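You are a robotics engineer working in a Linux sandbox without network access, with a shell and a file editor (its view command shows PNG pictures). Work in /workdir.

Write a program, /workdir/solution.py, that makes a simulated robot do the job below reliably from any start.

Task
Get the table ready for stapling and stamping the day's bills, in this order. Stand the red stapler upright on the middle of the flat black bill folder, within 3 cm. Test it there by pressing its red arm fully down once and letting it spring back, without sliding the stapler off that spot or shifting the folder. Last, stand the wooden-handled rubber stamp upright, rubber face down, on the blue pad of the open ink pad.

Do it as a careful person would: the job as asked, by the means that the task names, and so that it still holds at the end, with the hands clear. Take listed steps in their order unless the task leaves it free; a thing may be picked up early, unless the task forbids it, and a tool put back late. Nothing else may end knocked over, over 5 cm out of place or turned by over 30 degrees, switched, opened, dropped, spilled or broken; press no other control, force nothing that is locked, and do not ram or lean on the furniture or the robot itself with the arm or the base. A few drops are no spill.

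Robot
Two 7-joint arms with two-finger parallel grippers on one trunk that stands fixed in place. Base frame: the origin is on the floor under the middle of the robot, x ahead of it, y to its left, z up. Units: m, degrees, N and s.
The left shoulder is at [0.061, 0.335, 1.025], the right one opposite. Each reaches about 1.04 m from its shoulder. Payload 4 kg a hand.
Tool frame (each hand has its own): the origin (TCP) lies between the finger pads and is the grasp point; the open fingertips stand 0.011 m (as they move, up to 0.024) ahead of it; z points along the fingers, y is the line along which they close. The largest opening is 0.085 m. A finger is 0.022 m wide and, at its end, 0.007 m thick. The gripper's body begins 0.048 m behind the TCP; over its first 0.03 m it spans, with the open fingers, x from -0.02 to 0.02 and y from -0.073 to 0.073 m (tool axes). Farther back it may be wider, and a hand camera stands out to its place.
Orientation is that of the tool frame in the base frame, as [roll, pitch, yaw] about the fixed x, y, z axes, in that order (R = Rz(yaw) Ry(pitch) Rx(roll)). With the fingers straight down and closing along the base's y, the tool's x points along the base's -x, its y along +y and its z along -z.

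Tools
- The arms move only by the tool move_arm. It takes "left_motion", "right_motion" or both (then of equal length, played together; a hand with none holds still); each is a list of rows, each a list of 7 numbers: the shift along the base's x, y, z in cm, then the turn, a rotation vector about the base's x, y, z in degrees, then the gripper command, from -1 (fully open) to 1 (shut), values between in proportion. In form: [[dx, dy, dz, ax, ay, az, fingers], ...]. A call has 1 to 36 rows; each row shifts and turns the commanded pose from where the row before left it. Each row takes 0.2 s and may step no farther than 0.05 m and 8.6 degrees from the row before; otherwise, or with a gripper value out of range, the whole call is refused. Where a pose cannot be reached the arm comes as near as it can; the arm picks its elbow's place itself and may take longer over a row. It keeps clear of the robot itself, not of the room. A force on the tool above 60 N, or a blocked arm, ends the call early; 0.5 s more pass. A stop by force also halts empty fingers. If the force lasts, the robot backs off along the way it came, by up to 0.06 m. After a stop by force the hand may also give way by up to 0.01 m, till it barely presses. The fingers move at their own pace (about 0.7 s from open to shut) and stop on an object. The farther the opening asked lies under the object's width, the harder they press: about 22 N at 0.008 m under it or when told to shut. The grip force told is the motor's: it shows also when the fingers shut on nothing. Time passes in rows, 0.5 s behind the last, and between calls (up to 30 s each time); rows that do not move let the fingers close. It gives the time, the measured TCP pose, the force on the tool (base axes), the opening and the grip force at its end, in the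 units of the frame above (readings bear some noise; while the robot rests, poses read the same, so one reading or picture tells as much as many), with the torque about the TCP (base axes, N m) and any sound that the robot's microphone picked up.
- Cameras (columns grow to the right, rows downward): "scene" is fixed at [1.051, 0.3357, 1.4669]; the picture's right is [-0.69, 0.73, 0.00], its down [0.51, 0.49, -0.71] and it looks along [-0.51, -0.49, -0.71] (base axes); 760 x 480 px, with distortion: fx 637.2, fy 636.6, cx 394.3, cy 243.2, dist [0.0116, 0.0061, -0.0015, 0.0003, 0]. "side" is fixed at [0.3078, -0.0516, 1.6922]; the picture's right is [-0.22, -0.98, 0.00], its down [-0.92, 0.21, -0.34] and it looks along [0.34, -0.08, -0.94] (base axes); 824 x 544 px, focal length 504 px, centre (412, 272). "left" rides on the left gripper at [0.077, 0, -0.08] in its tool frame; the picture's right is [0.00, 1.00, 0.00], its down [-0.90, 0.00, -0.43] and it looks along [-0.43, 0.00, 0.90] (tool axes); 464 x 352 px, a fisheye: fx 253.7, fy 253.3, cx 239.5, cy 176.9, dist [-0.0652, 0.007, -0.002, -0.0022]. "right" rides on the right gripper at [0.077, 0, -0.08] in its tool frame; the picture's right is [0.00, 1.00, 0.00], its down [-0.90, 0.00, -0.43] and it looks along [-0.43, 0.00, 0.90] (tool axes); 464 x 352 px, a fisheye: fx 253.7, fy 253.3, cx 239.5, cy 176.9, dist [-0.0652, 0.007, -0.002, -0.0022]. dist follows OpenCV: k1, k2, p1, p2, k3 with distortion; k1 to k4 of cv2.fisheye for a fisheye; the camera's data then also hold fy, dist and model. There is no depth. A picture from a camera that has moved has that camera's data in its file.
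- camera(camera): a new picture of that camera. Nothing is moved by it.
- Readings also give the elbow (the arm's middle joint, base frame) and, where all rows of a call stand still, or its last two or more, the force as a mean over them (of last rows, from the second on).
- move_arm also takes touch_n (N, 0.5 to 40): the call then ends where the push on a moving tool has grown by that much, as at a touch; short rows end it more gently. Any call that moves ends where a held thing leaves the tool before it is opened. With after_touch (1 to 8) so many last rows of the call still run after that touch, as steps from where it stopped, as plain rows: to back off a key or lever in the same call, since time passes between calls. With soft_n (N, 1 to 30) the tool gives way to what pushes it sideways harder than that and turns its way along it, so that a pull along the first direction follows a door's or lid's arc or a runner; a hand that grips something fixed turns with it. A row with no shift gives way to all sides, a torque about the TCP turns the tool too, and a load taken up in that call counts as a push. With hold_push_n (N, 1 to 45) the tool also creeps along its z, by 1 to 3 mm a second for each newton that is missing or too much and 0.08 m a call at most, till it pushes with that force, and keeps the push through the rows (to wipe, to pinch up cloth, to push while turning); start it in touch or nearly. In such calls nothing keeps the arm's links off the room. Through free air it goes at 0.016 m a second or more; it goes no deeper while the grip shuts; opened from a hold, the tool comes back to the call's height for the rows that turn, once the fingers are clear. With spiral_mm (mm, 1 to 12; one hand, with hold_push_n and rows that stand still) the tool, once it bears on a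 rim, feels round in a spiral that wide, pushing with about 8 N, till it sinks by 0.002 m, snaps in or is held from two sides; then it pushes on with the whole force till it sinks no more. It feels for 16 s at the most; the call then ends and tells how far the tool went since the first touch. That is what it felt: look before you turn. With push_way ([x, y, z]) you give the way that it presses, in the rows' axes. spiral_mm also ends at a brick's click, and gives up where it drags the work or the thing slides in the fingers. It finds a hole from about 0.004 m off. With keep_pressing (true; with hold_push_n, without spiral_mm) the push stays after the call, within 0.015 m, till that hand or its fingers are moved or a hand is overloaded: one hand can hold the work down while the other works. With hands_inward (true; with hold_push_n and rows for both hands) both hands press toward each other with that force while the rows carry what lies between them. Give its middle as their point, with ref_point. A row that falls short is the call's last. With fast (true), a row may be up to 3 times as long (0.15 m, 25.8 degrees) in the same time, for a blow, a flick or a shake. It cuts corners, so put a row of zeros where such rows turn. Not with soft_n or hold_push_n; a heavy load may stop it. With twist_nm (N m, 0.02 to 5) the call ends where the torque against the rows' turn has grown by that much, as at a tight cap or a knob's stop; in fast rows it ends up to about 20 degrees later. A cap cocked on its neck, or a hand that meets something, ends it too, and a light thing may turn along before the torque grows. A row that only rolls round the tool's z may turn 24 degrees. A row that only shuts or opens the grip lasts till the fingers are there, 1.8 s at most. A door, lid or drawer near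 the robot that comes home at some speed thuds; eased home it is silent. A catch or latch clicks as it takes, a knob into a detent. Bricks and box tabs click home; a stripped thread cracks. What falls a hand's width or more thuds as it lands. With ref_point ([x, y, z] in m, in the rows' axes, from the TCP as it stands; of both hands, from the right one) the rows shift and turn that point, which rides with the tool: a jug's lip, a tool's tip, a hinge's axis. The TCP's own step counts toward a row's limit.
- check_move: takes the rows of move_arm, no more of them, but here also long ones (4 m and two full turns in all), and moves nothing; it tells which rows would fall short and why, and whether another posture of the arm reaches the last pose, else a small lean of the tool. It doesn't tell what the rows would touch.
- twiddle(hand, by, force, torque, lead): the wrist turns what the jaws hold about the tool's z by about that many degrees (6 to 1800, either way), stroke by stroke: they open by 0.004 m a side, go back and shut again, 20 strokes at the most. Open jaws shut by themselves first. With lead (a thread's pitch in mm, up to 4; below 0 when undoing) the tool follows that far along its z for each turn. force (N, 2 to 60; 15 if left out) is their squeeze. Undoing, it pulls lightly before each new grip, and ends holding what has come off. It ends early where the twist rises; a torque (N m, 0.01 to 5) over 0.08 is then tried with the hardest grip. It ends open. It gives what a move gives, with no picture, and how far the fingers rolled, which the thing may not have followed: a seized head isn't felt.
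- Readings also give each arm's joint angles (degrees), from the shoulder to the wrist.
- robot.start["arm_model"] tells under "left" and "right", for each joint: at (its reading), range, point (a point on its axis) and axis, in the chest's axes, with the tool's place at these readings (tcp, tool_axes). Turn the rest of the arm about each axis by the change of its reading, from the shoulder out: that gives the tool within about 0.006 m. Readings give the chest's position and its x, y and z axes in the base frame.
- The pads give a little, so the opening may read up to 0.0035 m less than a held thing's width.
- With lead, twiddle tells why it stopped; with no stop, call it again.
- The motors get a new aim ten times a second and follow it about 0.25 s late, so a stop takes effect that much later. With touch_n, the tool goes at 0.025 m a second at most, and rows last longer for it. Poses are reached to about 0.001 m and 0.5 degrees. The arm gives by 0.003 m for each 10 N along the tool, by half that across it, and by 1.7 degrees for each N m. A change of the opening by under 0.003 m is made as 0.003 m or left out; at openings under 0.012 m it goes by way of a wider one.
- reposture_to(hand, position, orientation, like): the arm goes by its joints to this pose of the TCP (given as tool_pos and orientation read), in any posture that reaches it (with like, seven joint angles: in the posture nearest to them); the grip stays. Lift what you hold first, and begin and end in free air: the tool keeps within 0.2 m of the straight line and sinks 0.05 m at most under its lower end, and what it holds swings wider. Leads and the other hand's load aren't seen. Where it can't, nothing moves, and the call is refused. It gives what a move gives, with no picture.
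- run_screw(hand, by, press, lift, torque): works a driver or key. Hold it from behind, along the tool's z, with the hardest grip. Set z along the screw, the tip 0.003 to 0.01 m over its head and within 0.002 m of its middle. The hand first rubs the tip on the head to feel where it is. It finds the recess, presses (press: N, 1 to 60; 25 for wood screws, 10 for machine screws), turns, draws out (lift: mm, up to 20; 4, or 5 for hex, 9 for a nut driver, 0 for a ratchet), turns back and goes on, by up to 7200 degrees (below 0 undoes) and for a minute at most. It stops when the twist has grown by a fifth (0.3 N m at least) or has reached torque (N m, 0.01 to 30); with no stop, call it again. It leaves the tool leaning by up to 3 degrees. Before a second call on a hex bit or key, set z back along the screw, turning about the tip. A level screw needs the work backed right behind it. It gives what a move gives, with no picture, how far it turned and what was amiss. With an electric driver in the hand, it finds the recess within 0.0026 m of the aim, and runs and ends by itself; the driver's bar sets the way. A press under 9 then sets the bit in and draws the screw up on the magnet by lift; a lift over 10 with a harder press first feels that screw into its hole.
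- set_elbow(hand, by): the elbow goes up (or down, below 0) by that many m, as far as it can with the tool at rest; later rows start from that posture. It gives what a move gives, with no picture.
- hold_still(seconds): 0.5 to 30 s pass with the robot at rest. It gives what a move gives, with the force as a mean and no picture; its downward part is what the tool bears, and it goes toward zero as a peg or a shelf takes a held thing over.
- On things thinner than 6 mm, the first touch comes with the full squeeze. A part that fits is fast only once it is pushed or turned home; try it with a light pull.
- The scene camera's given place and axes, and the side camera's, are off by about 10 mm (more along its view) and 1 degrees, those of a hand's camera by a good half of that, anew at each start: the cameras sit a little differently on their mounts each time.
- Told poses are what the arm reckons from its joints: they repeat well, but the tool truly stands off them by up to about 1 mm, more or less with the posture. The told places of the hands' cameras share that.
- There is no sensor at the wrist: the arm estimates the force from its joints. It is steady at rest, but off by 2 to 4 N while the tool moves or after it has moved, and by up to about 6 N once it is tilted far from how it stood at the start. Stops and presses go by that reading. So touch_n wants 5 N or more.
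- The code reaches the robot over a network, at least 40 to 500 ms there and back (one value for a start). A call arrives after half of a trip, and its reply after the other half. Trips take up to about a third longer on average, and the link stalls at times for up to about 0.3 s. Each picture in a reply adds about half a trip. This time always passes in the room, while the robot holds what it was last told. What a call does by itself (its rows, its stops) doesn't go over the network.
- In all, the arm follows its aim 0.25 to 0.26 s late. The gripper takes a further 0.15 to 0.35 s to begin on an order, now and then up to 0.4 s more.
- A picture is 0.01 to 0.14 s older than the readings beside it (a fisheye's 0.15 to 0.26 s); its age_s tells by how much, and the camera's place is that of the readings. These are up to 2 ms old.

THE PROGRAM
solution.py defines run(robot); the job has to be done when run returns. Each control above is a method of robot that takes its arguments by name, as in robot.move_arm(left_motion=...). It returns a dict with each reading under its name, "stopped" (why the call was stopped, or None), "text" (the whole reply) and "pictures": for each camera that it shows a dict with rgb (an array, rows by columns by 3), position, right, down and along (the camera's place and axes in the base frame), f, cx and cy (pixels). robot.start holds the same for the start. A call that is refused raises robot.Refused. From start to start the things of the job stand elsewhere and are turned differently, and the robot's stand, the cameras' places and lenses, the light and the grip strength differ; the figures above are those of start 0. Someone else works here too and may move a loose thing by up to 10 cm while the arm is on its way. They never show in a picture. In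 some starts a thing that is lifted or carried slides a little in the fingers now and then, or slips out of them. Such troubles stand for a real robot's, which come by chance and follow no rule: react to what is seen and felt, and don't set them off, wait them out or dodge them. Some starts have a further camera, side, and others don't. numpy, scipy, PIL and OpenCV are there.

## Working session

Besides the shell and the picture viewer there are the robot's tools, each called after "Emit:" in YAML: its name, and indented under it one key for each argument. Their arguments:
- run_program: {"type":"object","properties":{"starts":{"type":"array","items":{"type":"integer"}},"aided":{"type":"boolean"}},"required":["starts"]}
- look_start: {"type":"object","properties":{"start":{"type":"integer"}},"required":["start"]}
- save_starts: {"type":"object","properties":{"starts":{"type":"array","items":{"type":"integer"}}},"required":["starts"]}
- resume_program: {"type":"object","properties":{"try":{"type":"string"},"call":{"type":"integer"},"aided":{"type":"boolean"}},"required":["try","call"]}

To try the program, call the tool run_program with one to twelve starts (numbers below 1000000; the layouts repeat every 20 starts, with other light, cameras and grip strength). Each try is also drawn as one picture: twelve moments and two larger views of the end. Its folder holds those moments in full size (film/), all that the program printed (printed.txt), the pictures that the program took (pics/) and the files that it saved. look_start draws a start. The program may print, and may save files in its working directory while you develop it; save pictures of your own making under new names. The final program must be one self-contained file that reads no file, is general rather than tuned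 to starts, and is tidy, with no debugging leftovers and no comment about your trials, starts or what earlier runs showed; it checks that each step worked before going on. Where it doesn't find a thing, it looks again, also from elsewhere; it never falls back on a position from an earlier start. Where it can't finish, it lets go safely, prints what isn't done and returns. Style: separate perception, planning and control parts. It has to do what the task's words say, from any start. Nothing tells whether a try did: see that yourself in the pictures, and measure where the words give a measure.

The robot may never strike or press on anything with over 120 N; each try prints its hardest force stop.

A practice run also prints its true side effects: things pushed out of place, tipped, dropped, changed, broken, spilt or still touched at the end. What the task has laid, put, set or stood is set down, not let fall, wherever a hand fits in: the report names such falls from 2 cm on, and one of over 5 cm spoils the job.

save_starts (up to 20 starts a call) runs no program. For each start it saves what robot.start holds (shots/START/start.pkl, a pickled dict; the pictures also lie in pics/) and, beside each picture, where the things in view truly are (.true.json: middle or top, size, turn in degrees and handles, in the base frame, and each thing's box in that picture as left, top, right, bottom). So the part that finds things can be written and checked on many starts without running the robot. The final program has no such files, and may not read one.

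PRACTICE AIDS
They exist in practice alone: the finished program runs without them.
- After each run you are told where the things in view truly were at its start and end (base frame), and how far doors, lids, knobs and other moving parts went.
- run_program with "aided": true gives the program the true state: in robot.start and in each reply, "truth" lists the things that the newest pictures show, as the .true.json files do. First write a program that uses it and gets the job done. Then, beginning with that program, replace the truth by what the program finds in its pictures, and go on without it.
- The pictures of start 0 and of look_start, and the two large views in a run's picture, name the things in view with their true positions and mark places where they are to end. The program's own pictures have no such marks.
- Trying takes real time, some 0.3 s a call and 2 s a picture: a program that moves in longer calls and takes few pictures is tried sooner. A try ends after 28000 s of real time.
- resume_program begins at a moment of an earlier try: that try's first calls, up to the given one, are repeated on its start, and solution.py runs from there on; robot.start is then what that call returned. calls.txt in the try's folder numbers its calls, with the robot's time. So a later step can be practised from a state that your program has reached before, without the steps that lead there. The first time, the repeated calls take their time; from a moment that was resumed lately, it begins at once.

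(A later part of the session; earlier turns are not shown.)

```bash
cd /workdir && cat src/d_planning.py
```

```text
# =============================================================================
# Planning
# =============================================================================

OPEN = 0.085
APPROACH_OPENING = 0.064
HOVER = 0.095               # the hand looks and waits this far back along its fingers
CARRY_HEIGHT = 0.035        # of a carried thing's underside over the table
FINGERS_DOWN = np.diag([-1.0, 1.0, -1.0, 1.0])
CAMERA_IN_TOOL = np.array([0.077, 0.0, -0.08])
TABLE = Box.spanning((0.15, 1.3), (-0.8, 0.8), (0, TABLE_HEIGHT))


def backed(pose, distance=HOVER):
    return pose @ shift(z=-distance)


def raised(pose, height):
    return shift(z=max(0.0, height - pose[2, 3])) @ pose


def likeness(pose, headings):
    """By how many degrees a pose falls short of a quarter turn from each of some headings."""
    return sum(max(0.0, 90 - abs(wrap(heading(pose) - other))) for other in headings)


def cheapest_first(options):
    """The choices among (cost, choice) pairs that have a finite cost."""
    return [choice for cost, choice in sorted(options, key=lambda option: option[0]) if np.isfinite(cost)]


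def leaning(azimuth, lean, flipped=False):
    """Tool orientation whose fingers point down and, by `lean`, toward `azimuth`; the jaws close level."""
    return turn("z", azimuth) @ turn("y", -lean) @ FINGERS_DOWN @ turn("z", 180 * flipped)


def between(start, end, share, long_way=False):
    """The pose part way from one to another, turning about the vertical the short or the long way."""
    quaternion = Rotation.from_matrix(end[:3, :3] @ start[:3, :3].T).as_quat()
    twist = wrap(np.degrees(2 * np.arctan2(quaternion[2], quaternion[3])))
    twist -= 360 * np.sign(twist) * long_way
    rest = rotvec_between(start, turn("z", -twist) @ end)
    pose = turn("z", share * twist) @ spin(share * rest) @ start
    pose[:3, 3] = start[:3, 3] + share * (end[:3, 3] - start[:3, 3])
    return pose


def path_through(keys, stride=0.025, turning=6.0):
    """One pose for each row of a move through key poses, easing in and out at each."""
    path = []
    for start, end in zip(keys, keys[1:]):
        length = max(np.linalg.norm(end[:3, 3] - start[:3, 3]) / stride, swing(start, end) / turning)
        if length > 1e-3:
            speeds = np.ones(int(np.ceil(length)) + 1)
            speeds[[0, -1]] = 0.5
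            path += [between(start, end, share) for share in np.cumsum(speeds) / speeds.sum()]
    return path or keys[-1:]


def finger_balls(opening):
    """Rows of (x, y, z, radius) in the tool frame that cover the fingers."""
    half, tip = opening / 2, fingertip_reach(opening)
    pads = [(x, side * (half + 0.004), z, 0.007)
            for side, x, z in product((1, -1), (-0.006, 0.006), (tip - 0.006, tip - 0.02))]
    links = [ball for side in (1, -1) for ball in ((0, side * (half + 0.014), -0.025, 0.018),
                                                   (0, side * (0.034 + half / 2), -0.06, 0.024))]
    return np.array(pads + links)


BODY_BALLS = np.array([
    (0, 0, -0.070, 0.026), (0, 0, -0.105, 0.045), (0, 0, -0.15, 0.05), (0, 0, -0.2, 0.052), (0, 0, -0.25, 0.052),
    (0, 0, -0.31, 0.06), (0.08, 0, -0.092, 0.028), (-0.045, 0, -0.1, 0.032),
    (0.055, 0.025, -0.175, 0.038), (0.055, -0.025, -0.175, 0.038)])


def hand_balls(opening):
    return np.vstack([finger_balls(opening), BODY_BALLS])


def load_balls(kind, held):
    """Small balls over the faces of a held thing, in the tool frame; `held` is its pose there."""
    points = []
    for box in kind.bulk:
        ticks = [np.linspace(-half, half, int(half / 0.009) + 2) for half in box.half]
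        points.append(apply(held @ box.pose, np.array(list(product(*ticks)))))
    points = np.concatenate(points)
    return np.c_[points, np.full(len(points), 0.002)]


def clearance(poses, balls, boxes):
    """For each tool pose, the least gap between its balls and the boxes."""
    poses = np.asarray(poses)
    centres = np.einsum("...ij,bj->...bi", poses[..., :3, :3], balls[:, :3]) + poses[..., None, :3, 3]
    gaps = [(box.distance(centres) - balls[:, 3]).min(axis=-1) for box in boxes]
    return np.min(gaps + [np.ones(poses.shape[:-2])], axis=0)


class Arm:
    """The kinematics of one arm, to rehearse paths before they are played."""

    def __init__(self, start, side):
        model = start["arm_model"][side]
        chest = shift(*start["chest position"])
        chest[:3, :3] = np.transpose(start["chest axes"])
        tool = shift(*model["tcp"])
        tool[:3, :3] = Rotation.from_matrix(np.transpose(model["tool_axes"])).as_matrix()
        self.side, self.tool = side, chest @ tool
        self.at = np.radians(model["at"])
        self.limits = np.radians(np.array(model["range"]) + [5, -5])
        self.points = apply(chest, model["point"])
        self.axes = unit(np.array(model["axis"]) @ chest[:3, :3].T)
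        shoulder, elbow, wrist = self.points[[1, 3, 5]]
        self.shoulder, self.hand_length = shoulder, np.linalg.norm(self.tool[:3, 3] - wrist)
        self.reach = np.linalg.norm(elbow - shoulder) + np.linalg.norm(wrist - elbow)

    def slack(self, poses):
        """How much farther the arm could stretch at these tool poses."""
        wrist = poses[..., :3, 3] - self.hand_length * poses[..., :3, 2]
        return self.reach - np.linalg.norm(wrist - self.shoulder, axis=-1)

    def forward(self, joints):
        """The tool's pose, and each joint's place and axis."""
        moved, points, axes = np.eye(4), [], []
        for point, axis, angle in zip(self.points, self.axes, joints - self.at):
            points.append(apply(moved, point))
            axes.append(moved[:3, :3] @ axis)
            step = spin(axis * angle)
            step[:3, 3] = point - step[:3, :3] @ point
            moved = moved @ step
        return moved @ self.tool, np.array(points), np.array(axes)

    def follow(self, joints, path):
        """Follow a path with the least joint motion, as the robot does.

        Gives the last joint angles and points along the arm at each pose, or None if it can't.
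        """
        limbs = []
        tool, points, axes = self.forward(joints)
        for pose in path:
            before = joints
            for gain in (0.5, 1.0, 1.0):
                error = np.r_[pose[:3, 3] - tool[:3, 3], cv2.Rodrigues(pose[:3, :3] @ tool[:3, :3].T)[0].ravel()]
                jacobian = np.vstack([np.cross(axes, tool[:3, 3] - points).T, axes.T])
                joints = joints + gain * jacobian.T @ np.linalg.solve(jacobian @ jacobian.T + 1e-5 * np.eye(6), error)
                tool, points, axes = self.forward(joints)
            outside = (joints < np.minimum(self.limits[:, 0], before)) | (joints > np.maximum(self.limits[:, 1], before))
            if outside.any() or np.abs(joints - before).max() > 0.35 or np.linalg.norm(pose[:3, 3] - tool[:3, 3]) > 0.002:
                return None
            limbs.append(np.vstack([np.linspace(points[1], points[3], 5)[2:], np.linspace(points[3], points[5], 5)[1:]]))
        return joints, np.array(limbs)


@dataclass
class State:
    """A hand's tool pose and joint angles."""
    arm: Arm
    pose: np.ndarray
    joints: np.ndarray


@dataclass
class Move:
    path: list
    end: State


@dataclass
class Grip:
    """A way to take a thing: the tool's pose in the thing's frame."""
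    reach: np.ndarray       # as the open jaws come in
    hold: np.ndarray        # once the jaws have squared the thing
    cost: float


def stapler_grips():
    """Across the red shell, over the centre of weight.  Slightly askew grips are for the edge of reach."""
    grips = []
    for lean, flipped, skew, roll in product(range(-40, 41, 10), (False, True), (0, -10, 10), (0, -5, 5, -10, 10)):
        at_shell = shift(x=-0.003, z=0.044)
        square = leaning(0, lean, flipped) @ shift(z=0.003)
        grips.append(Grip(at_shell @ turn("z", skew) @ turn("x", roll) @ square, at_shell @ square,
                          0.012 * abs(lean) + 0.08 * abs(skew) + 0.12 * abs(roll)))
    return grips


def stamp_grips():
    """On the round knob, from any side."""
    grips = []
    for azimuth, lean, flipped in product(range(0, 360, 15), range(0, 51, 10), (False, True)):
        if lean or not flipped:
            pose = shift(*KNOB_MIDDLE) @ leaning(azimuth, lean, flipped)
            grips.append(Grip(pose, pose, 0.015 * lean))
    return grips


GRIPS = {STAPLER: stapler_grips(), STAMP: stamp_grips()}


class Planner:
    """Chooses hands, grips and paths that keep clear of everything the scene knows."""

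    def __init__(self, scene):
        self.scene = scene

    def obstacles(self, without=()):
        return [Box(box.pose, box.half + [0.004, 0.004, 0], box.rounding) for box in self.scene.boxes(without)] + [TABLE]

    def rehearse(self, state, path, balls, margin, without=()):
        """The move along a path, if it keeps the margin (or all the room it begins with) everywhere."""
        boxes = self.obstacles(without)
        gaps = clearance([state.pose] + path, balls, boxes)
        if gaps.min() < min(margin, gaps[0] - 0.001) or state.arm.slack(np.array(path)).min() < 0.004:
            return None
        followed = state.arm.follow(state.joints, path)
        if followed is None:
            return None
        joints, limbs = followed
        gaps = np.min([box.distance(limbs).min(axis=1) for box in boxes], axis=0)
        return Move(path, State(state.arm, path[-1], joints)) if gaps.min() > min(0.07, gaps[0] - 0.001) else None

    def straight(self, state, end, opening, without=()):
        """A short straight move toward or away from a thing."""
        return self.rehearse(state, path_through([state.pose, end], 0.015), hand_balls(opening), 0.002, without)

    def travel(self, state, end, ways=(False, True), lowest=0.0):
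        """A move of the empty hand through free air; `ways` tells whether it may turn the long way round."""
        start, balls = state.pose, hand_balls(OPEN)
        margin = min(0.025, float(clearance(end, balls, self.obstacles())) - 0.001)
        if margin < 0.005 or state.arm.slack(end) < 0.008:
            return None
        heights = [height for height in (0, TABLE_HEIGHT + 0.22, SAFE_HEIGHT) if height >= lowest]
        for height, inward, long_way in product(heights, (0, 0.12), ways):
            middle = between(start, end, 0.5, long_way)
            middle = raised(shift(*inward * unit(state.arm.shoulder - middle[:3, 3])[:2]) @ middle, height)
            routes = [[start, middle, end]] if inward or long_way or height else [[start, end]]
            if height > min(start[2, 3], end[2, 3]) + 0.02:
                upright = [[start, raised(start, height), middle, raised(end, height), end],
                           [start, raised(start, height), middle, end]]
                routes = upright[:1] if lowest else routes + upright
            for keys in routes:
                move = self.rehearse(state, path_through(keys, 0.035, 7.0), balls, margin)
                if move:
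                    return move
        return None

    def first_travel(self, state, poses, lowest=0.0):
        """The move to the first of some poses that the hand can get to, with a short turn if that can be."""
        balls, boxes = hand_balls(OPEN), self.obstacles()
        poses = [pose for pose in poses if state.arm.slack(pose) > 0.015 and clearance(pose, balls, boxes) > 0.02]
        tries = [(pose, long_way) for batch in (poses[:6], poses[6:24]) for long_way in (False, True) for pose in batch]
        return next(filter(None, (self.travel(state, pose, (long_way,), lowest) for pose, long_way in tries)), None)

    def park(self, state):
        """A move up, back and out to the side, where the hand is out of the other one's way."""
        x, y, _ = state.arm.shoulder
        poses = [shift(x + ahead, y + np.sign(y) * aside, SAFE_HEIGHT) @ leaning(azimuth, 0)
                 for ahead, aside in ((0.35, 0.15), (0.45, 0.1), (0.35, 0.03)) for azimuth in range(0, 360, 60)]
        poses[:6] = sorted(poses[:6], key=lambda pose: swing(state.pose, pose))
        return self.first_travel(state, poses)

    def overview(self, state, point, unlike=()):
        """A move high over the table, to where the hand's camera sees a point and all around it."""
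        options = []
        for azimuth, lean, flipped in product(range(0, 360, 20), (0, 10, 20, 30), (False, True)):
            pose = shift(*point) @ leaning(azimuth, lean, flipped)
            if lean or not flipped:
                pose = backed(pose, (SAFE_HEIGHT - point[2]) / np.cos(np.radians(lean)))
                options.append((2 * lean + 0.3 * swing(state.pose, pose) + 2 * likeness(pose, unlike), pose))
        return self.first_travel(state, cheapest_first(options), lowest=SAFE_HEIGHT)

    def viewpoint(self, state, point, distance, unlike=()):
        """A move to where the hand's camera sees a point, turned well away from the given headings."""
        tall = self.scene.boxes(without=JOB_KINDS)
        around = point + 0.05 * np.array([(1, 1, 0), (1, -1, 0), (-1, 1, 0), (-1, -1, 0)])
        options = []
        for azimuth, lean, flipped, nearer in product(range(0, 360, 20), range(0, 41, 10), (False, True), (0, 0.05)):
            pose = backed(shift(*point) @ leaning(azimuth, lean, flipped), distance - nearer)
            eye = apply(pose, CAMERA_IN_TOOL)
            if (lean or not flipped) and not any(box.hides(eye, around).any() for box in tall):
                options.append((2 * lean + 0.3 * swing(state.pose, pose) + 2 * likeness(pose, unlike) + 400 * nearer, pose))
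        return self.first_travel(state, cheapest_first(options))

    def goals(self, kind, base):
        """Poses in which a thing stands on the middle of its base, each with a cost."""
        pose = self.scene.things[base].pose
        if kind is STAPLER:
            yaws = range(0, 360, 15)
            return [(pose @ shift(z=FOLDER_THICKNESS) @ turn("z", yaw), 0.003 * abs(wrap(yaw - 90, 180))) for yaw in yaws]
        return [(pose @ shift(z=PAD_HEIGHT) @ turn("z", yaw + off), 0.06 * abs(off))
                for yaw in (0, 180) for off in (0, -5, 5, -10, 10)]

    def over_table(self, points):
        """Whether points lie amid the places where things have stood, and so surely over the table."""
        hull = cv2.convexHull(self.scene.footprints()[:, :2].astype(np.float32))
        return np.array([cv2.pointPolygonTest(hull, (float(x), float(y)), False) >= 0 for x, y, *_ in points])

    def spare_spots(self, kind, near):
        """Free places on the table to put a thing down and take it anew, each with a cost."""
        grid = np.array([(near[0] + dx, near[1] + dy, TABLE_HEIGHT)
                         for dx, dy in product(np.arange(-0.3, 0.31, 0.025), repeat=2)])
        poses = np.array([shift(*spot) @ turn("z", yaw) for spot in grid[self.over_table(grid)] for yaw in range(0, 360, 30)])
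        foot = load_balls(kind, np.eye(4))
        gaps = clearance(poses, foot[foot[:, 2] < 0.001], self.scene.boxes(without=(kind,)))
        costs = 3 * np.linalg.norm(poses[:, :3, 3] - near, axis=1) + 20 * np.maximum(0.04 - gaps, 0)
        return [(poses[index], costs[index]) for index in np.argsort(costs) if gaps[index] > 0.01][:120]

    def lift(self, state, kind, held):
        """The straight lift of a thing just taken; `held` is its pose in the tool frame."""
        upright_height = apply(np.linalg.inv(held), np.zeros(3))[2]
        rise = max(TABLE_HEIGHT + CARRY_HEIGHT + upright_height - state.pose[2, 3], 0.01)
        path = path_through([state.pose, shift(z=rise) @ state.pose], 0.01)
        return self.rehearse(state, path, hand_balls(KNOB_WIDTH), 0.002, without=(kind,))

    def carry(self, state, kind, held, goal):
        """A low move of a held thing to just over its goal: straight, else round or over what is in the way."""
        start = state.pose
        end = shift(z=TABLE_HEIGHT + CARRY_HEIGHT - goal[2, 3]) @ goal @ np.linalg.inv(held)
        balls = np.vstack([hand_balls(KNOB_WIDTH), load_balls(kind, held)])
        margin = min(0.012, float(clearance(end, balls, self.obstacles(without=(kind,)))) - 0.001)
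        if margin < 0.003:
            return None
        sideways = unit(np.cross([0, 0, 1], end[:3, 3] - start[:3, 3]))
        detours = product((0, -0.03, 0.03, -0.06, 0.06, -0.1, 0.1, -0.15, 0.15), (0.5, 0.25, 0.75))
        for long_way in (False, True):
            routes = [] if long_way else [[start, end]]
            for aside, share in detours:
                middle = shift(*aside * sideways) @ between(start, end, share, long_way)
                if (aside or long_way) and self.over_table([middle[:3, 3]])[0]:
                    routes.append([start, middle, end])
            for rise in (0.035, 0.06, 0.125):
                keys = [start, between(start, end, 0.5, long_way), end]
                routes.append([start] + [shift(z=rise) @ key for key in keys] + [end])
            for keys in routes:
                move = self.rehearse(state, path_through(keys, 0.018, 5.0), balls, margin, without=(kind,))
                if move:
                    return move
            detours = [(0, 0.5)]
        return None

    def put_down(self, state, kind, held, goal):
        """The carry to a goal, if the hand can then also set the thing down and back away."""
        place = goal @ np.linalg.inv(held)
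        carry = self.carry(state, kind, held, goal)
        lower = carry and self.straight(carry.end, place, APPROACH_OPENING, without=(kind,))
        leave = lower and self.straight(lower.end, backed(place), APPROACH_OPENING, without=(kind,))
        return carry if leave else None

    def _strain(self, arm, poses, kind):
        """A cost for working at tool poses near the end of reach or close to things; infinite where it can't."""
        boxes = self.obstacles(without=(kind, FOLDER, PAD))[:-1]
        slack = np.minimum(arm.slack(poses), arm.slack(poses @ shift(z=-HOVER)))
        gaps = np.minimum(clearance(poses, hand_balls(APPROACH_OPENING), boxes),
                          clearance(poses @ shift(z=-HOVER), hand_balls(OPEN), boxes) - 0.005)
        cost = 25 * np.maximum(0.055 - slack, 0) + 30 * np.maximum(0.04 - gaps, 0)
        return np.where((slack > 0.012) & (gaps > 0.004), cost, np.inf)

    def best_carry(self, state, kind, held, goals):
        """The carry to the best of some goals for a thing in the hand, and that goal."""
        places = np.reshape([goal for goal, _ in goals], (-1, 4, 4)) @ np.linalg.inv(held)
        costs = self._strain(state.arm, places, kind) + [cost for _, cost in goals] + 0.005 * swing(state.pose, places)
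        for index in np.argsort(costs)[:min(12, np.isfinite(costs).sum())]:
            carry = self.put_down(state, kind, held, goals[index][0])
            if carry:
                return carry, goals[index][0]
        return None, None

    def transfer(self, states, kind, goals):
        """The best grip, and the move to hover over it, from which a thing can be brought to one of the goals.

        `states` lists the hands, the preferred one first.
        """
        thing, grips = self.scene.things[kind], GRIPS[kind]
        picks = thing.pose @ np.array([grip.reach for grip in grips])
        places = np.array([goal for goal, _ in goals])[:, None] @ np.array([grip.hold for grip in grips])
        fits = (clearance(picks, BODY_BALLS, thing.boxes()) > -0.001) & (picks[:, 2, 2] < -0.55)
        costs = []
        for rank, state in enumerate(states):
            per_goal = self._strain(state.arm, places, kind) + 0.005 * swing(picks, places) + [[cost] for _, cost in goals]
            costs.append(per_goal.min(axis=0) + self._strain(state.arm, picks, kind) + np.where(fits, 0, np.inf)
                         + [grip.cost for grip in grips] + 0.002 * swing(state.pose, picks) + 0.6 * rank)
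        costs = np.array(costs)
        for index in np.argsort(costs, axis=None)[:min(40, np.isfinite(costs).sum())]:
            hand, number = np.unravel_index(index, costs.shape)
            grip, held = grips[number], np.linalg.inv(grips[number].hold)
            approach = self.travel(states[hand], backed(picks[number]))
            descend = approach and self.straight(approach.end, picks[number], APPROACH_OPENING, without=(kind,))
            lift = descend and self.lift(descend.end, kind, held)
            if lift and self.best_carry(lift.end, kind, held, goals)[0]:
                return grip, approach
        return None, None

    def press(self, state):
        """The move to hover over the stapler's nose, and the tool pose at which shut fingers touch it."""
        stapler = self.scene.things[STAPLER]
        spot = apply(stapler.pose, STAPLER_PRESS_SPOT)
        options = []
        for lean, azimuth, flipped in product((0, 10, 20, 30), range(0, 360, 45), (False, True)):
            pose = shift(*spot) @ leaning(heading(stapler.pose) + azimuth, lean, flipped) @ shift(z=-fingertip_reach(0))
            pose = shift(z=0.011 * np.sin(np.radians(lean))) @ pose
            cost = self._strain(state.arm, pose, STAPLER) + 0.05 * lean + 0.3 * (azimuth % 90 > 0)
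            options.append((cost + 0.005 * swing(state.pose, pose), pose))
        for pose in cheapest_first(options)[:20]:
            approach = self.travel(state, backed(pose))
            if approach and self.straight(approach.end, shift(z=-0.018) @ pose, 0.0, without=(STAPLER,)):
                return approach, pose
        return None, None
```

```bash
cd /workdir && cat src/e_control.py src/f_job.py
```

```text
# =============================================================================
# Control
# =============================================================================

SIDEWAYS_YIELD = 0.0002     # metres that a pressing hand gives way for each newton


class Setback(Exception):
    """A step did not work; the job may take it up again."""


class Hand:
    """Plays moves on one arm and reads its senses."""

    def __init__(self, robot, side):
        self.robot, self.side = robot, side
        self.arm = Arm(robot.start, side)
        self.reading = robot.start
        self.asked_opening = OPEN

    @property
    def pose(self):
        pose = shift(*self.reading[f"{self.side}_tool_pos"])
        pose[:3, :3] = Rotation.from_euler("xyz", self.reading[f"{self.side}_orientation"], degrees=True).as_matrix()
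        return pose

    @property
    def state(self):
        return State(self.arm, self.pose, np.radians(self.reading[f"{self.side}_joint angles"]))

    @property
    def opening(self):
        return self.reading[f"{self.side}_width"]

    @property
    def force(self):
        return np.array(self.reading.get(f"{self.side}_mean force", self.reading[f"{self.side}_contact_force"]))

    def _play(self, steps, **options):
        """Play rows of shifts and turns (radians).  Gives the reason if the robot stopped early."""
        fingers = 1 - 2 * self.asked_opening / OPEN
        rows = [[*map(float, 100 * step[:3]), *map(float, np.degrees(step[3:])), fingers] for step in np.asarray(steps)]
        for first in range(0, len(rows), 36):
            try:
                self.reading = self.robot.move_arm(**{f"{self.side}_motion": rows[first:first + 36]}, **options)
            except self.robot.Refused as refusal:
                raise Setback(f"a move was refused: {refusal}") from refusal
            if self.reading["stopped"]:
                return self.reading["stopped"]
        return None

    def _steps(self, path):
        poses = [self.pose, *path]
        return [np.r_[end[:3, 3] - start[:3, 3], rotvec_between(start, end)] for start, end in zip(poses, poses[1:])]

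    def follow(self, path):
        """Go along a path and check that the hand got to its end."""
        stopped = self._play(self._steps(path) + [np.zeros(6)])
        if stopped or np.linalg.norm(self.pose[:3, 3] - path[-1][:3, 3]) > 0.012:
            raise Setback(f"the {self.side} hand did not finish a move: {stopped or 'it fell short'}")

    def feel_toward(self, end, stride, force=6.0):
        """Go straight toward a pose until something is touched.  Gives whether something was."""
        last_touch = None
        while self._play(self._steps(path_through([self.pose, end], stride)), touch_n=force):
            if "left the tool" in self.reading["stopped"]:
                raise Setback("the thing slipped out of the fingers")
            # The force reading is noisy in motion, so a touch counts when it repeats at the same place.
            if last_touch is not None and np.linalg.norm(self.pose[:3, 3] - last_touch) < 0.002:
                return True
            last_touch, stride = self.pose[:3, 3], 0.0015
        return False

    def nudge(self, offset):
        """Shift the commanded pose a little, then rest so that the force reads steady."""
        return self._play([np.r_[offset, 0, 0, 0]] + [np.zeros(6)] * 2)

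    def set_opening(self, opening):
        if opening != self.asked_opening:
            self.asked_opening = opening
            self._play([np.zeros(6)])

    def view(self, mount):
        picture = self.robot.camera(camera=self.side)["pictures"][self.side]
        return View(picture, mount, self.pose, self.opening)

    def set_down(self, place):
        """Lower the held thing until it stands, let go and back away."""
        self.feel_toward(shift(z=-0.005) @ place, 0.002, force=5.0)
        if self.pose[2, 3] > place[2, 3] + 0.009:
            raise Setback("the thing met something above its place")
        self.let_go()

    def let_go(self):
        self.set_opening(APPROACH_OPENING)
        self.follow(path_through([self.pose, backed(self.pose)], 0.015))
        self.set_opening(OPEN)

    def press_stapler(self, stapler, touch):
        """Push the stapler's arm down till it bottoms out, then let it up.

        `touch` is the tool pose at which the fingers should meet the arm.  The hand follows the arm's
        arc and yields sideways, so that nothing slides.  Gives the share of the stroke that was made.
        """
        lever = STAPLER_PRESS_SPOT - STAPLER_HINGE
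        arc = stapler[:3, :3] @ (apply(turn("y", STAPLER_STROKE), lever) - lever)
        stroke, stride = -arc[2], 0.003
        if self.feel_toward(shift(z=0.004) @ touch, 0.01):
            raise Setback("the fingers met something above the stapler")
        self.nudge(np.zeros(3))
        idle_force, ordered, push = self.force, np.zeros(3), np.zeros(3)
        depth, met, gain = touch[2, 3] - self.pose[2, 3], None, 0.0
        while depth < stroke + 0.008 and push[2] < 50:
            sideways = gain * arc[:2] / stroke + np.clip(SIDEWAYS_YIELD * push[:2], -0.0015, 0.0015)
            step = np.r_[sideways * (met is not None), -stride]
            stopped = self.nudge(step)
            ordered, push, gain = ordered + step, self.force - idle_force, touch[2, 3] - self.pose[2, 3] - depth
            depth += gain
            if met is None and push[2] > 2:
                met = depth
            if stopped or (depth > 0.6 * stroke and gain < 0.25 * stride):
                break
        self._play([np.r_[-ordered / 10, 0, 0, 0]] * 10)
        self.follow(path_through([self.pose, backed(touch)], 0.015))
        return 0.0 if met is None else (depth - met + 0.001) / stroke


# =============================================================================
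# The job
# =============================================================================

GRIP_WIDTHS = {STAPLER: 0.0355, STAMP: KNOB_WIDTH}
OVERVIEW_POINTS = ((0.6, 0.0), (0.65, -0.08), (0.45, -0.05), (0.8, 0.0), (0.6, 0.2), (0.55, -0.2))


class Job:
    """Runs the steps in order, checks each, and takes a step up again after a setback."""

    def __init__(self, robot):
        self.robot = robot
        self.scene = Scene()
        self.planner = Planner(self.scene)
        self.hands = [Hand(robot, side) for side in ("left", "right")]      # the working hand comes first
        self.parked = set()
        self.load = None            # the kind in the working hand, with its pose in the tool frame
        self.disturbed = set()      # kinds that may have tipped over

    @property
    def hand(self):
        return self.hands[0]

    # ---- moving about ----

    def go(self, move, purpose):
        if move is None:
            raise Setback(f"there is no clear way {purpose}")
        self.hand.follow(move.path)

    def work_with(self, side):
        """Make a hand the working one and move the other out of its way."""
        self.hands.sort(key=lambda hand: hand.side != side)
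        idle = self.hands[1]
        if idle.side not in self.parked:
            move = self.planner.park(idle.state)
            if move is None:
                raise Setback(f"the {idle.side} hand can't get out of the way")
            idle.follow(move.path)
        self.parked = {idle.side}

    # ---- looking ----

    def look(self):
        view = self.hand.view(self.scene.mounts[self.hand.side])
        return self.scene.update(view, self.hand.side, tipped=self.disturbed)

    def study(self, kind, sides=1):
        """Look at a thing from above, from one side or from two, and search the table if it isn't there."""
        headings, misses = [], 0
        while misses < 4 and len(headings) < 7:
            if kind not in self.scene.things or misses == 2:
                self.search_table([kind])
            distance = 0.18 if headings and not misses and kind is not FOLDER else 0.24
            move = self.planner.viewpoint(self.hand.state, self.scene.things[kind].pose[:3, 3], distance, headings[-2:])
            self.go(move, f"to look at the {kind.name}")
            headings.append(heading(self.hand.pose))
            if not self.look()[kind] or self.scene.things[kind].shown < 0.55:
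                misses += 1
            elif sides == 1 or self.scene.seen_from_two_sides(self.scene.things[kind], self.hand.side):
                return
        raise Setback(f"the {kind.name} is not clearly seen")

    def search_table(self, kinds, views=()):
        """Find things anew, with the fixed cameras and with the working hand high over the table."""
        views, headings = [*views, *self.fixed_views()], []
        for x, y in OVERVIEW_POINTS:
            move = self.planner.overview(self.hand.state, np.array([x, y, TABLE_HEIGHT]), headings[-1:])
            if move is None:
                continue
            self.hand.follow(move.path)
            headings.append(heading(self.hand.pose))
            views.append(self.hand.view(self.scene.mounts[self.hand.side]))
            if len(headings) > 1:
                self.scene.survey(views, kinds, tipped=bool(self.disturbed))
                kinds = [kind for kind in kinds if kind not in self.scene.things]
                if not any(kind in JOB_KINDS for kind in kinds):
                    return
        raise Setback("the " + " and the ".join(kind.name for kind in kinds if kind in JOB_KINDS) + " can't be found")

    def fixed_views(self):
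        names = [name for name in self.robot.start["pictures"] if name not in self.scene.mounts]
        return [View(self.robot.camera(camera=name)["pictures"][name]) for name in names]

    def survey_table(self):
        """Lift both hands above everything and find all things."""
        for hand in self.hands:
            hand.follow(path_through([hand.pose, raised(hand.pose, SAFE_HEIGHT)]))
        views = [hand.view(self.scene.mounts[hand.side]) for hand in self.hands]
        self.work_with(self.hand.side)
        self.search_table((TREE, DISPENSER) + JOB_KINDS, views)

    # ---- picking and placing ----

    def plan_transfer(self, kind, base):
        """A grip that brings the thing onto its base, or else to a spot from where it can be taken anew."""
        states = [hand.state for hand in self.hands]
        grip, approach = self.planner.transfer(states, kind, self.planner.goals(kind, base))
        if grip is None:
            grip, approach = self.planner.transfer(states, kind, self.waypoints(kind, base))
        if grip is None:
            raise Setback(f"no hand can reach the {kind.name}")
        return grip, approach

    def waypoints(self, kind, base):
        place = (self.scene.things[kind].pose[:3, 3] + self.scene.things[base].pose[:3, 3]) / 2
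        return self.planner.spare_spots(kind, place - [0.1, 0, 0])

    def hover_over(self, kind, base):
        """Bring the best hand over a thing, following it if it gets moved.  Gives the grip."""
        studied = set()
        for _ in range(7):
            grip, approach = self.plan_transfer(kind, base)
            side = approach.end.arm.side
            self.work_with(side)
            if side not in studied:
                studied.add(side)
                self.study(base)
            elif self.scene.seen_from_two_sides(self.scene.things[kind], side):
                self.hand.follow(approach.path)
                planned = self.scene.things[kind].pose
                seen = self.look()[kind]
                found = self.scene.things[kind].pose
                if seen and apart(planned, found) < 0.012 and swing(planned, found) < 8:
                    return grip
            self.study(kind, sides=2)
        raise Setback(f"the {kind.name} does not stay where it was seen")

    def pick_up(self, kind, base):
        grip = self.hover_over(kind, base)
        hand, thing = self.hand, self.scene.things[kind]
        target = thing.pose @ grip.reach
        hand.set_opening(APPROACH_OPENING)
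        hand.follow(path_through([hand.pose, backed(target)]))
        self.disturbed.add(kind)
        if hand.feel_toward(target, 0.005):
            raise Setback(f"the fingers met something on the way to the {kind.name}")
        between_fingers = settle([hand.view(self.scene.mounts[hand.side])], thing, reaches=(0.006, 0.003, 0.002))
        if between_fingers.fit < 0.35 or apart(between_fingers.pose, thing.pose) > 0.006:
            raise Setback(f"the {kind.name} is not between the fingers")
        hand.set_opening(0.0)
        if abs(hand.opening - GRIP_WIDTHS[kind]) > 0.006:
            raise Setback(f"the grip on the {kind.name} is {1000 * hand.opening:.0f} mm wide")
        self.load = kind, np.linalg.inv(grip.hold)
        self.go(self.planner.lift(hand.state, *self.load), f"to lift the {kind.name}")

    def check_load(self):
        """See how the held thing sits in the fingers now.  Gives what the picture tells of the other things."""
        (kind, held), hand = self.load, self.hand
        if hand.opening < GRIP_WIDTHS[kind] - 0.015:
            raise Setback(f"the {kind.name} slipped out of the fingers")
        view = hand.view(self.scene.mounts[hand.side])
        thing = self.scene.find_in_hand(view, kind, hand.pose @ held)
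        if thing.fit > 0.4:
            self.load = kind, np.linalg.inv(hand.pose) @ thing.pose
        self.scene.things[kind] = Thing(kind, hand.pose @ self.load[1])
        return self.scene.update(view, hand.side, held=kind)

    def bring_to(self, kind, base):
        """Carry the held thing over its base, following the base if it gets moved, and set it down."""
        self.check_load()
        for _ in range(5):
            carry, goal = self.planner.best_carry(self.hand.state, *self.load, self.planner.goals(kind, base))
            if carry is None:
                return self.set_aside(self.waypoints(kind, base))
            on_base = np.linalg.inv(self.scene.things[base].pose) @ goal
            self.hand.follow(carry.path)
            if self.check_load()[base] is False:
                raise Setback(f"the {base.name} is not under the {kind.name}")
            goal, thing = self.scene.things[base].pose @ on_base, self.scene.things[kind]
            if apart(thing.pose, goal) < 0.008 and swing(thing.pose, goal) < 6:
                return self.set_down(goal)
        raise Setback(f"the {kind.name} does not stay over the {base.name}")

    def set_down(self, goal):
        kind, held = self.load
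        place = goal @ np.linalg.inv(held)
        self.hand.follow(path_through([self.hand.pose, shift(z=0.014) @ place], 0.006, 2.0))
        self.hand.set_down(place)
        self.scene.things[kind], self.load = Thing(kind, goal), None

    def set_aside(self, spots):
        carry, goal = self.planner.best_carry(self.hand.state, *self.load, spots)
        self.go(carry, "to put the thing aside")
        self.check_load()
        self.set_down(goal)

    def recover(self):
        """After a setback: put down what is held, open the hand and lift it clear."""
        hand = self.hand
        if self.load is not None:
            kind, held = self.load
            self.scene.things[kind] = Thing(kind, hand.pose @ held)
            if hand.opening > GRIP_WIDTHS[kind] - 0.015:
                try:
                    self.set_aside(self.planner.spare_spots(kind, hand.pose[:3, 3]))
                except Setback:
                    hand.feel_toward(shift(z=TABLE_HEIGHT + 0.02 - hand.pose[2, 3]) @ hand.pose, 0.003)
            self.scene.things[kind].pose[2, 3] = self.scene.level_under(kind, self.scene.things[kind].pose[:3, 3])
            self.load = None
        if hand.pose[2, 3] < TABLE_HEIGHT + 0.12:
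            hand.let_go()
        hand.set_opening(OPEN)

    # ---- the steps ----

    def stands_on(self, kind, base):
        """Whether the thing was last seen upright and well placed on its base."""
        thing, under = self.scene.things[kind], self.scene.things[base]
        if not thing.upright:
            return False
        if kind is STAPLER:
            return apart(thing.pose, under.pose) < 0.018
        foot = apply(np.linalg.inv(under.pose), thing.boxes()[0].corners())
        return bool((np.abs(foot[:, :2]) < [0.048, 0.029]).all())

    def confirm(self, kind, base):
        """Look whether the thing stands on its base."""
        verdicts = self.look()
        for wanted in (base, kind):
            if not verdicts[wanted] or self.scene.things[wanted].shown < 0.55:
                self.study(wanted)
        return self.stands_on(kind, base)

    def stand(self, kind, base):
        """Pick a thing up and stand it on its base, unless it is there already."""
        missing = [wanted for wanted in (kind, base) if wanted not in self.scene.things]
        if missing:
            self.work_with(self.hand.side)
            self.search_table(missing)
        if kind in self.disturbed and self.confirm(kind, base):
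            return
        self.pick_up(kind, base)
        self.bring_to(kind, base)
        if not self.confirm(kind, base):
            raise Setback(f"the {kind.name} does not stand well on the {base.name} yet")

    def place_stapler(self):
        self.stand(STAPLER, FOLDER)

    def test_stapler(self):
        self.stand(STAPLER, FOLDER)
        approach, touch = self.planner.press(self.hand.state)
        self.go(approach, "to the stapler's arm")
        planned = self.scene.things[STAPLER].pose
        if not self.confirm(STAPLER, FOLDER) or apart(self.hand.pose, backed(touch)) > 0.01:
            raise Setback("the stapler has to be looked at again")
        stapler = self.scene.things[STAPLER].pose
        if apart(stapler, planned) > 0.01 or abs(wrap(heading(stapler) - heading(planned))) > 10:
            raise Setback("the stapler has moved")
        touch = stapler @ np.linalg.inv(planned) @ touch
        self.hand.set_opening(0.0)
        share = self.hand.press_stapler(stapler, touch)
        self.hand.set_opening(OPEN)
        if not 0.7 < share < 1.4:
            raise Setback(f"the stapler's arm went down by {share:.0%} of its stroke")

    def place_stamp(self):
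        self.stand(STAMP, PAD)

    def persist(self, step, tries=7):
        for _ in range(tries):
            try:
                step()
                return True
            except Setback as setback:
                print(f"Setback: {setback}.")
            try:
                self.recover()
            except Setback as setback:
                print(f"While backing off: {setback}.")
        return False

    def run(self):
        steps = [("finding the things", self.survey_table),
                 ("standing the stapler on the folder", self.place_stapler),
                 ("testing the stapler", self.test_stapler),
                 ("checking the stapler's place", self.place_stapler),
                 ("standing the stamp on the ink pad", self.place_stamp)]
        while steps and self.persist(steps[0][1]):
            steps.pop(0)
        move = self.planner.park(self.hand.state)
        if move:
            self.persist(lambda: self.hand.follow(move.path), tries=1)
        print("Not done: " + "; ".join(name for name, _ in steps) + "." if steps else "The job is done.")


def run(robot):
    Job(robot).run()
```

```bash
cd /workdir && cat dev/debug_tail.py dev/common.py dev/test_detect.py dev/test_plan.py; ls runs runs/008* | head -60; cat mont.py
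```

```text
# ---------------------------------------------------------------- debugging appendix
import pickle as _pk, time as _tm, traceback as _tb
_NAME={STAPLER:'stapler',FOLDER:'bill folder',STAMP:'rubber stamp',PAD:'ink pad_top',TREE:'small potted tree',DISPENSER:'napkin dispenser'}
_TRUTH={}
import builtins as _bi
_OUT=[]
def print(*a):
    t=' '.join(map(str,a)); _OUT.append(t)
    if not t.startswith(('>',' ')): _bi.print(t[:1500])
    elif _ECHO: _bi.print(t)
_ECHO=False
def _note_truth(r):
    t=r.get('truth') if isinstance(r,dict) else None
    if t:
        for x in (t['things'] if isinstance(t,dict) else t): _TRUTH[x['name']+('_top' if 'top' in x else '')]=x
def _err(th):
    t=_TRUTH.get(_NAME[th.kind]); s=f"{th.kind.name}@({th.pose[0,3]:.3f},{th.pose[1,3]:.3f},{th.pose[2,3]:.3f}) h{heading(th.pose):.0f} tilt{np.degrees(np.arccos(np.clip(th.pose[2,2],-1,1))):.0f} fit{th.fit:.2f} sh{th.shown:.2f} m{th.match:.2f}"
    if t:
        c=np.array(t.get('centre',t.get('top'))); zc={STAPLER:.016,STAMP:.039,FOLDER:.006,PAD:.014}.get(th.kind,0); d=(apply(th.pose,[0,0,zc])-c)*1e3
        s+=f" ERR({d[0]:.0f},{d[1]:.0f},{d[2] if zc else 0:.0f})/{wrap(heading(th.pose)-t['yaw']-180*(th.kind is STAPLER),th.kind.period if th.kind is not DISPENSER else 90):.0f} ttilt{t.get('tilt')}"
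    return s
class _Rec:
    def __init__(s,robot): s.r=robot; s.start=robot.start; s.Refused=robot.Refused; s.log=[('start',{},robot.start)]; _note_truth(robot.start)
    def __getattr__(s,name):
        def call(**kw):
            r=getattr(s.r,name)(**kw); s.log.append((name,kw,dict(r))); _note_truth(r); n=len(s.log)-1
            if name=='camera': print(f"  #{n} camera {kw['camera']}")
            else:
                h='left' if 'left_motion' in kw or kw.get('hand')=='left' else 'right'; o={k:v for k,v in kw.items() if 'motion' not in k}
                print(f"  #{n} t{r['t']:.1f} {name} {h} n{len(kw.get(h+'_motion',()))} {o or ''} pos{np.round(r[h+'_tool_pos'],4).tolist()} rpy{np.round(r[h+'_orientation']).tolist()} F{np.round(r.get(h+'_mean force',r[h+'_contact_force']),1).tolist()} w{r[h+'_width']:.4f} g{r[h+'_grasp_force']:.0f} {r['stopped'] or ''} {r.get('sound') or ''}")
            return r
        return call
def _trace(cls,name,after=None):
    f=getattr(cls,name)
    def g(self,*a,**k):
        if after is None: print(f"> {name} {[getattr(x,'name',None) or (x if isinstance(x,(str,float)) else '') for x in a]}")
        t=_tm.process_time(); r=f(self,*a,**k)
        if after: after(self,a,r,_tm.process_time()-t)
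        return r
    setattr(cls,name,g)
for _n,_f in list(vars(Job).items()):
    if callable(_f) and not _n.startswith('_') and _n not in('go','look','persist','run','stands_on','fixed_views'): _trace(Job,_n)
_trace(Scene,'update',lambda s,a,r,t:print(f"    update {t:.1f}s mount{np.round(np.r_[s.mounts[a[1]][:3]*1e3,np.degrees(s.mounts[a[1]][3:])],1).tolist()}"+''.join('\n      '+('GONE '+k.name if v is False else _err(s.things[k])) for k,v in r.items() if v is not None)))
_trace(Scene,'survey',lambda s,a,r,t:print(f"    survey {t:.1f}s"+''.join('\n      '+(_err(s.things[k]) if k in s.things else k.name+' NONE') for k in a[1])))
_trace(Scene,'find_in_hand',lambda s,a,r,t:print(f"    in hand {t:.1f}s {_err(r)} moved{np.round((r.pose[:3,3]-a[2][:3,3])*1e3,1).tolist()} turned{np.round(np.degrees(rotvec_between(a[2],r.pose)),1).tolist()}"))
_trace(Hand,'press_stapler',lambda s,a,r,t:print(f'    PRESS share {r:.2f}'))
for _n in('overview','transfer','viewpoint','park','best_carry','press'): _trace(Planner,_n,lambda s,a,r,t,n=_n:(t>1.5 or not (r[0] if isinstance(r,tuple) else r)) and print(f"    plan {n} {t:.1f}s {'ok' if (r[0] if isinstance(r,tuple) else r) else 'NONE'}"))
_run=run
def run(robot):
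    rec=_Rec(robot)
    try: _run(rec)
    except Exception: print(_tb.format_exc())
    finally:
        if not _ECHO:
            for _,_,r in rec.log:
                r['pictures']={c:{**p,'rgb':None} for c,p in (r.get('pictures') or {}).items()}
            _pk.dump(rec.log,open('log.pkl','wb')); open('debug.txt','w').write('\n'.join(_OUT)+'\n')

import pickle,json,glob,numpy as np
def load(i):
    s=pickle.load(open(f'/workdir/shots/{i}/start.pkl','rb')); th={}
    for j in {i%20,i%20+20,i%20+40,i}:
        for f in glob.glob(f'/workdir/shots/{j}/pics/*.true.json'):
            for t in json.load(open(f))['things']: th[t['name']+('_top' if 'top' in t else '')]=t
    return s,th
import sys,time; sys.path[:0]=['.','dev']
from lib import *
from common import load
from multiprocessing import Pool
cv2.setNumThreads(1)
NAME={STAPLER:'stapler',FOLDER:'bill folder',STAMP:'rubber stamp',PAD:'ink pad_top',TREE:'small potted tree',DISPENSER:'napkin dispenser'}
def truth(th,k):
    t=th[NAME[k]]; c=t.get('centre',t.get('top')); return shift(c[0],c[1],.75)@turn('z',t['yaw']+(180 if k is STAPLER else 0))
def tool(s,h):
    T=shift(*s[h+'_tool_pos']); T[:3,:3]=Rotation.from_euler('xyz',s[h+'_orientation'],degrees=True).as_matrix(); return T
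def one(i):
    s,th=load(i); out=[]
    for cam,p in s['pictures'].items():
        v=View(p,tool=tool(s,cam) if cam in('left','right') else None)
        for k in KINDS:
            if NAME[k] not in th: continue
            t0=time.time(); f=search(v,k); T=truth(th,k); e=trace_edges(v,k,T,.002)
            out.append((i,cam,k.name,e.shown,time.time()-t0,[(apart(g.pose,T),wrap(heading(g.pose)-heading(T),k.period),g.match,g.fit,g.shown) for g in f]))
    return out
if __name__=='__main__':
    import pickle
    R=sum(Pool(2).map(one,range(int(sys.argv[1]),int(sys.argv[2]))),[]); pickle.dump(R,open('my/det.pkl','wb'))
    for k in KINDS:
        for cam in('scene','side','left','right'):
            r=[x for x in R if x[1]==cam and x[2]==k.name]; vis=[x for x in r if x[3]>.8]
            good=[x for x in vis if x[5] and x[5][0][0]<.035]; bad=[g for x in r for g in x[5] if g[0]>.06]
            G=np.array([x[5][0] for x in good]).reshape(-1,5)
            pc=lambda a:np.round(np.percentile(a,[0,10,50,90,100]),2) if len(a) else ''
            print(f'{k.name:16s} {cam:5s} n={len(r)} vis={len(vis)} good={len(good)} t={np.mean([x[4] for x in r]):.2f} err_mm',pc(np.round(G[:,0]*1e3)),'yawbad',(abs(G[:,1])>12).sum(),'match',pc(G[:,2]),'fit',pc(G[:,3]),'| false best',[tuple(np.round(g[2:],2).tolist()) for g in sorted(bad,key=lambda g:-g[2]-g[3])[:2]],'miss',[x[0] for x in vis if x not in good])
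import sys,time; sys.path[:0]=['.','dev']
from test_detect import *
class Fake:
    def __init__(s,st): s.start=st
def fmt(T): 
    return f"az{np.degrees(np.arctan2(T[1,2],T[0,2])):.0f} lean{np.degrees(np.arccos(-T[2,2].clip(-1,1))):.0f} hd{heading(T):.0f}"
def one(i):
    s,th=load(i); j=Job(Fake(s)); P=j.planner; o=f'{i}:'
    for k in KINDS:
        if NAME[k] in th: j.scene.things[k]=Thing(k,truth(th,k))
    st={h.side:h.state for h in j.hands}; order=['left','right']
    def T(f,*a):
        nonlocal o
        t=time.time(); r=f(*a); o+=f' {f.__name__}({time.time()-t:.1f})'; return r
    for kind,base in((STAPLER,FOLDER),(STAMP,PAD)):
        o+='\n   '
        g,ap=T(P.transfer,[st[h] for h in order],kind,P.goals(kind,base))
        if g is None: o+=' NOGRIP'; continue
        side=ap.end.arm.side; order.sort(key=lambda h:h!=side); o+=f' {side}'
        m=T(P.park,st[order[1]])
        if m: st[order[1]]=m.end
        else: o+=' NOPARK'
        hs=[]
        for k,d,u in((base,.24,0),(kind,.24,0),(kind,.18,1)):
            m=T(P.viewpoint,st[side],j.scene.things[k].pose[:3,3],d,hs[-1:] if u else [])
            if m: st[side]=m.end; hs.append(heading(m.end.pose)); o+=f'[{len(m.path)}]'
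            else: o+=' NOVIEW'
        g,ap=T(P.transfer,[st[h] for h in order],kind,P.goals(kind,base))
        if g is None: o+=' NOGRIP2'; continue
        if ap.end.arm.side!=side: o+=' SWITCH'; side=ap.end.arm.side
        pick=j.scene.things[kind].pose@g.reach; o+=f'[{len(ap.path)}] {fmt(pick)} c{g.cost:.2f} slack{ap.end.arm.slack(pick):.3f}'
        d=P.straight(ap.end,pick,APPROACH_OPENING,(kind,)); held=np.linalg.inv(g.hold); l=P.lift(d.end,kind,held)
        c,goal=T(P.best_carry,l.end,kind,held,P.goals(kind,base)); place=goal@g.hold
        o+=f'[{len(c.path)}] zmax{max(p[2,3] for p in c.path)-l.end.pose[2,3]:.3f} {fmt(place)} slack{ap.end.arm.slack(place):.3f}'
        a=P.straight(c.end,place,APPROACH_OPENING,(kind,)); b=P.straight(a.end,backed(place),APPROACH_OPENING,(kind,))
        st[side]=b.end; j.scene.things[kind]=Thing(kind,goal)
        if kind is STAPLER:
            m,t=T(P.press,st[side])
            if m: st[side]=m.end; o+=f'[{len(m.path)}] {fmt(t)}'
            else: o+=' NOPRESS'
    m=T(P.park,st[order[0]]); o+=' NOPARK' if not m else ''
    return o
if __name__=='__main__':
    for o in Pool(2).imap(one,range(int(sys.argv[1]),int(sys.argv[2]))): print(o)
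runs:
002_start2
003_start17
006_start17
007_start0
007_start1
007_start2
007_start3
007_start4
007_start5
007_start6
007_start7
008_start0
008_start10
008_start11
008_start3
008_start4
008_start6
008_start8
008_start9

runs/008_start0:
calls.txt
debug.txt
film
film.png
log.pkl
pics
printed.txt
solution.py

runs/008_start10:
calls.txt
debug.txt
film
film.png
log.pkl
pics
printed.txt
solution.py

runs/008_start11:
calls.txt
debug.txt
film
film.png
log.pkl
pics
printed.txt
solution.py

runs/008_start3:
calls.txt
debug.txt
film
film.png
log.pkl
pics
printed.txt
solution.py
import sys,cv2,numpy as np,os
out,cols,scale=sys.argv[1],int(sys.argv[2]),float(sys.argv[3])
ims=[]
for f in sys.argv[4:]:
    im=cv2.imread(f); im=cv2.resize(im,None,fx=scale,fy=scale,interpolation=cv2.INTER_CUBIC if scale>1 else cv2.INTER_AREA)
    cv2.putText(im,os.path.basename(f)[:-4],(5,18),0,.55,(0,255,255),2); ims.append(im)
H=max(i.shape[0] for i in ims);W=max(i.shape[1] for i in ims)
ims=[cv2.copyMakeBorder(i,0,H-i.shape[0],0,W-i.shape[1],0) for i in ims]
while len(ims)%cols: ims.append(ims[0]*0)
cv2.imwrite(out,np.vstack([np.hstack(ims[k:k+cols]) for k in range(0,len(ims),cols)]))
```

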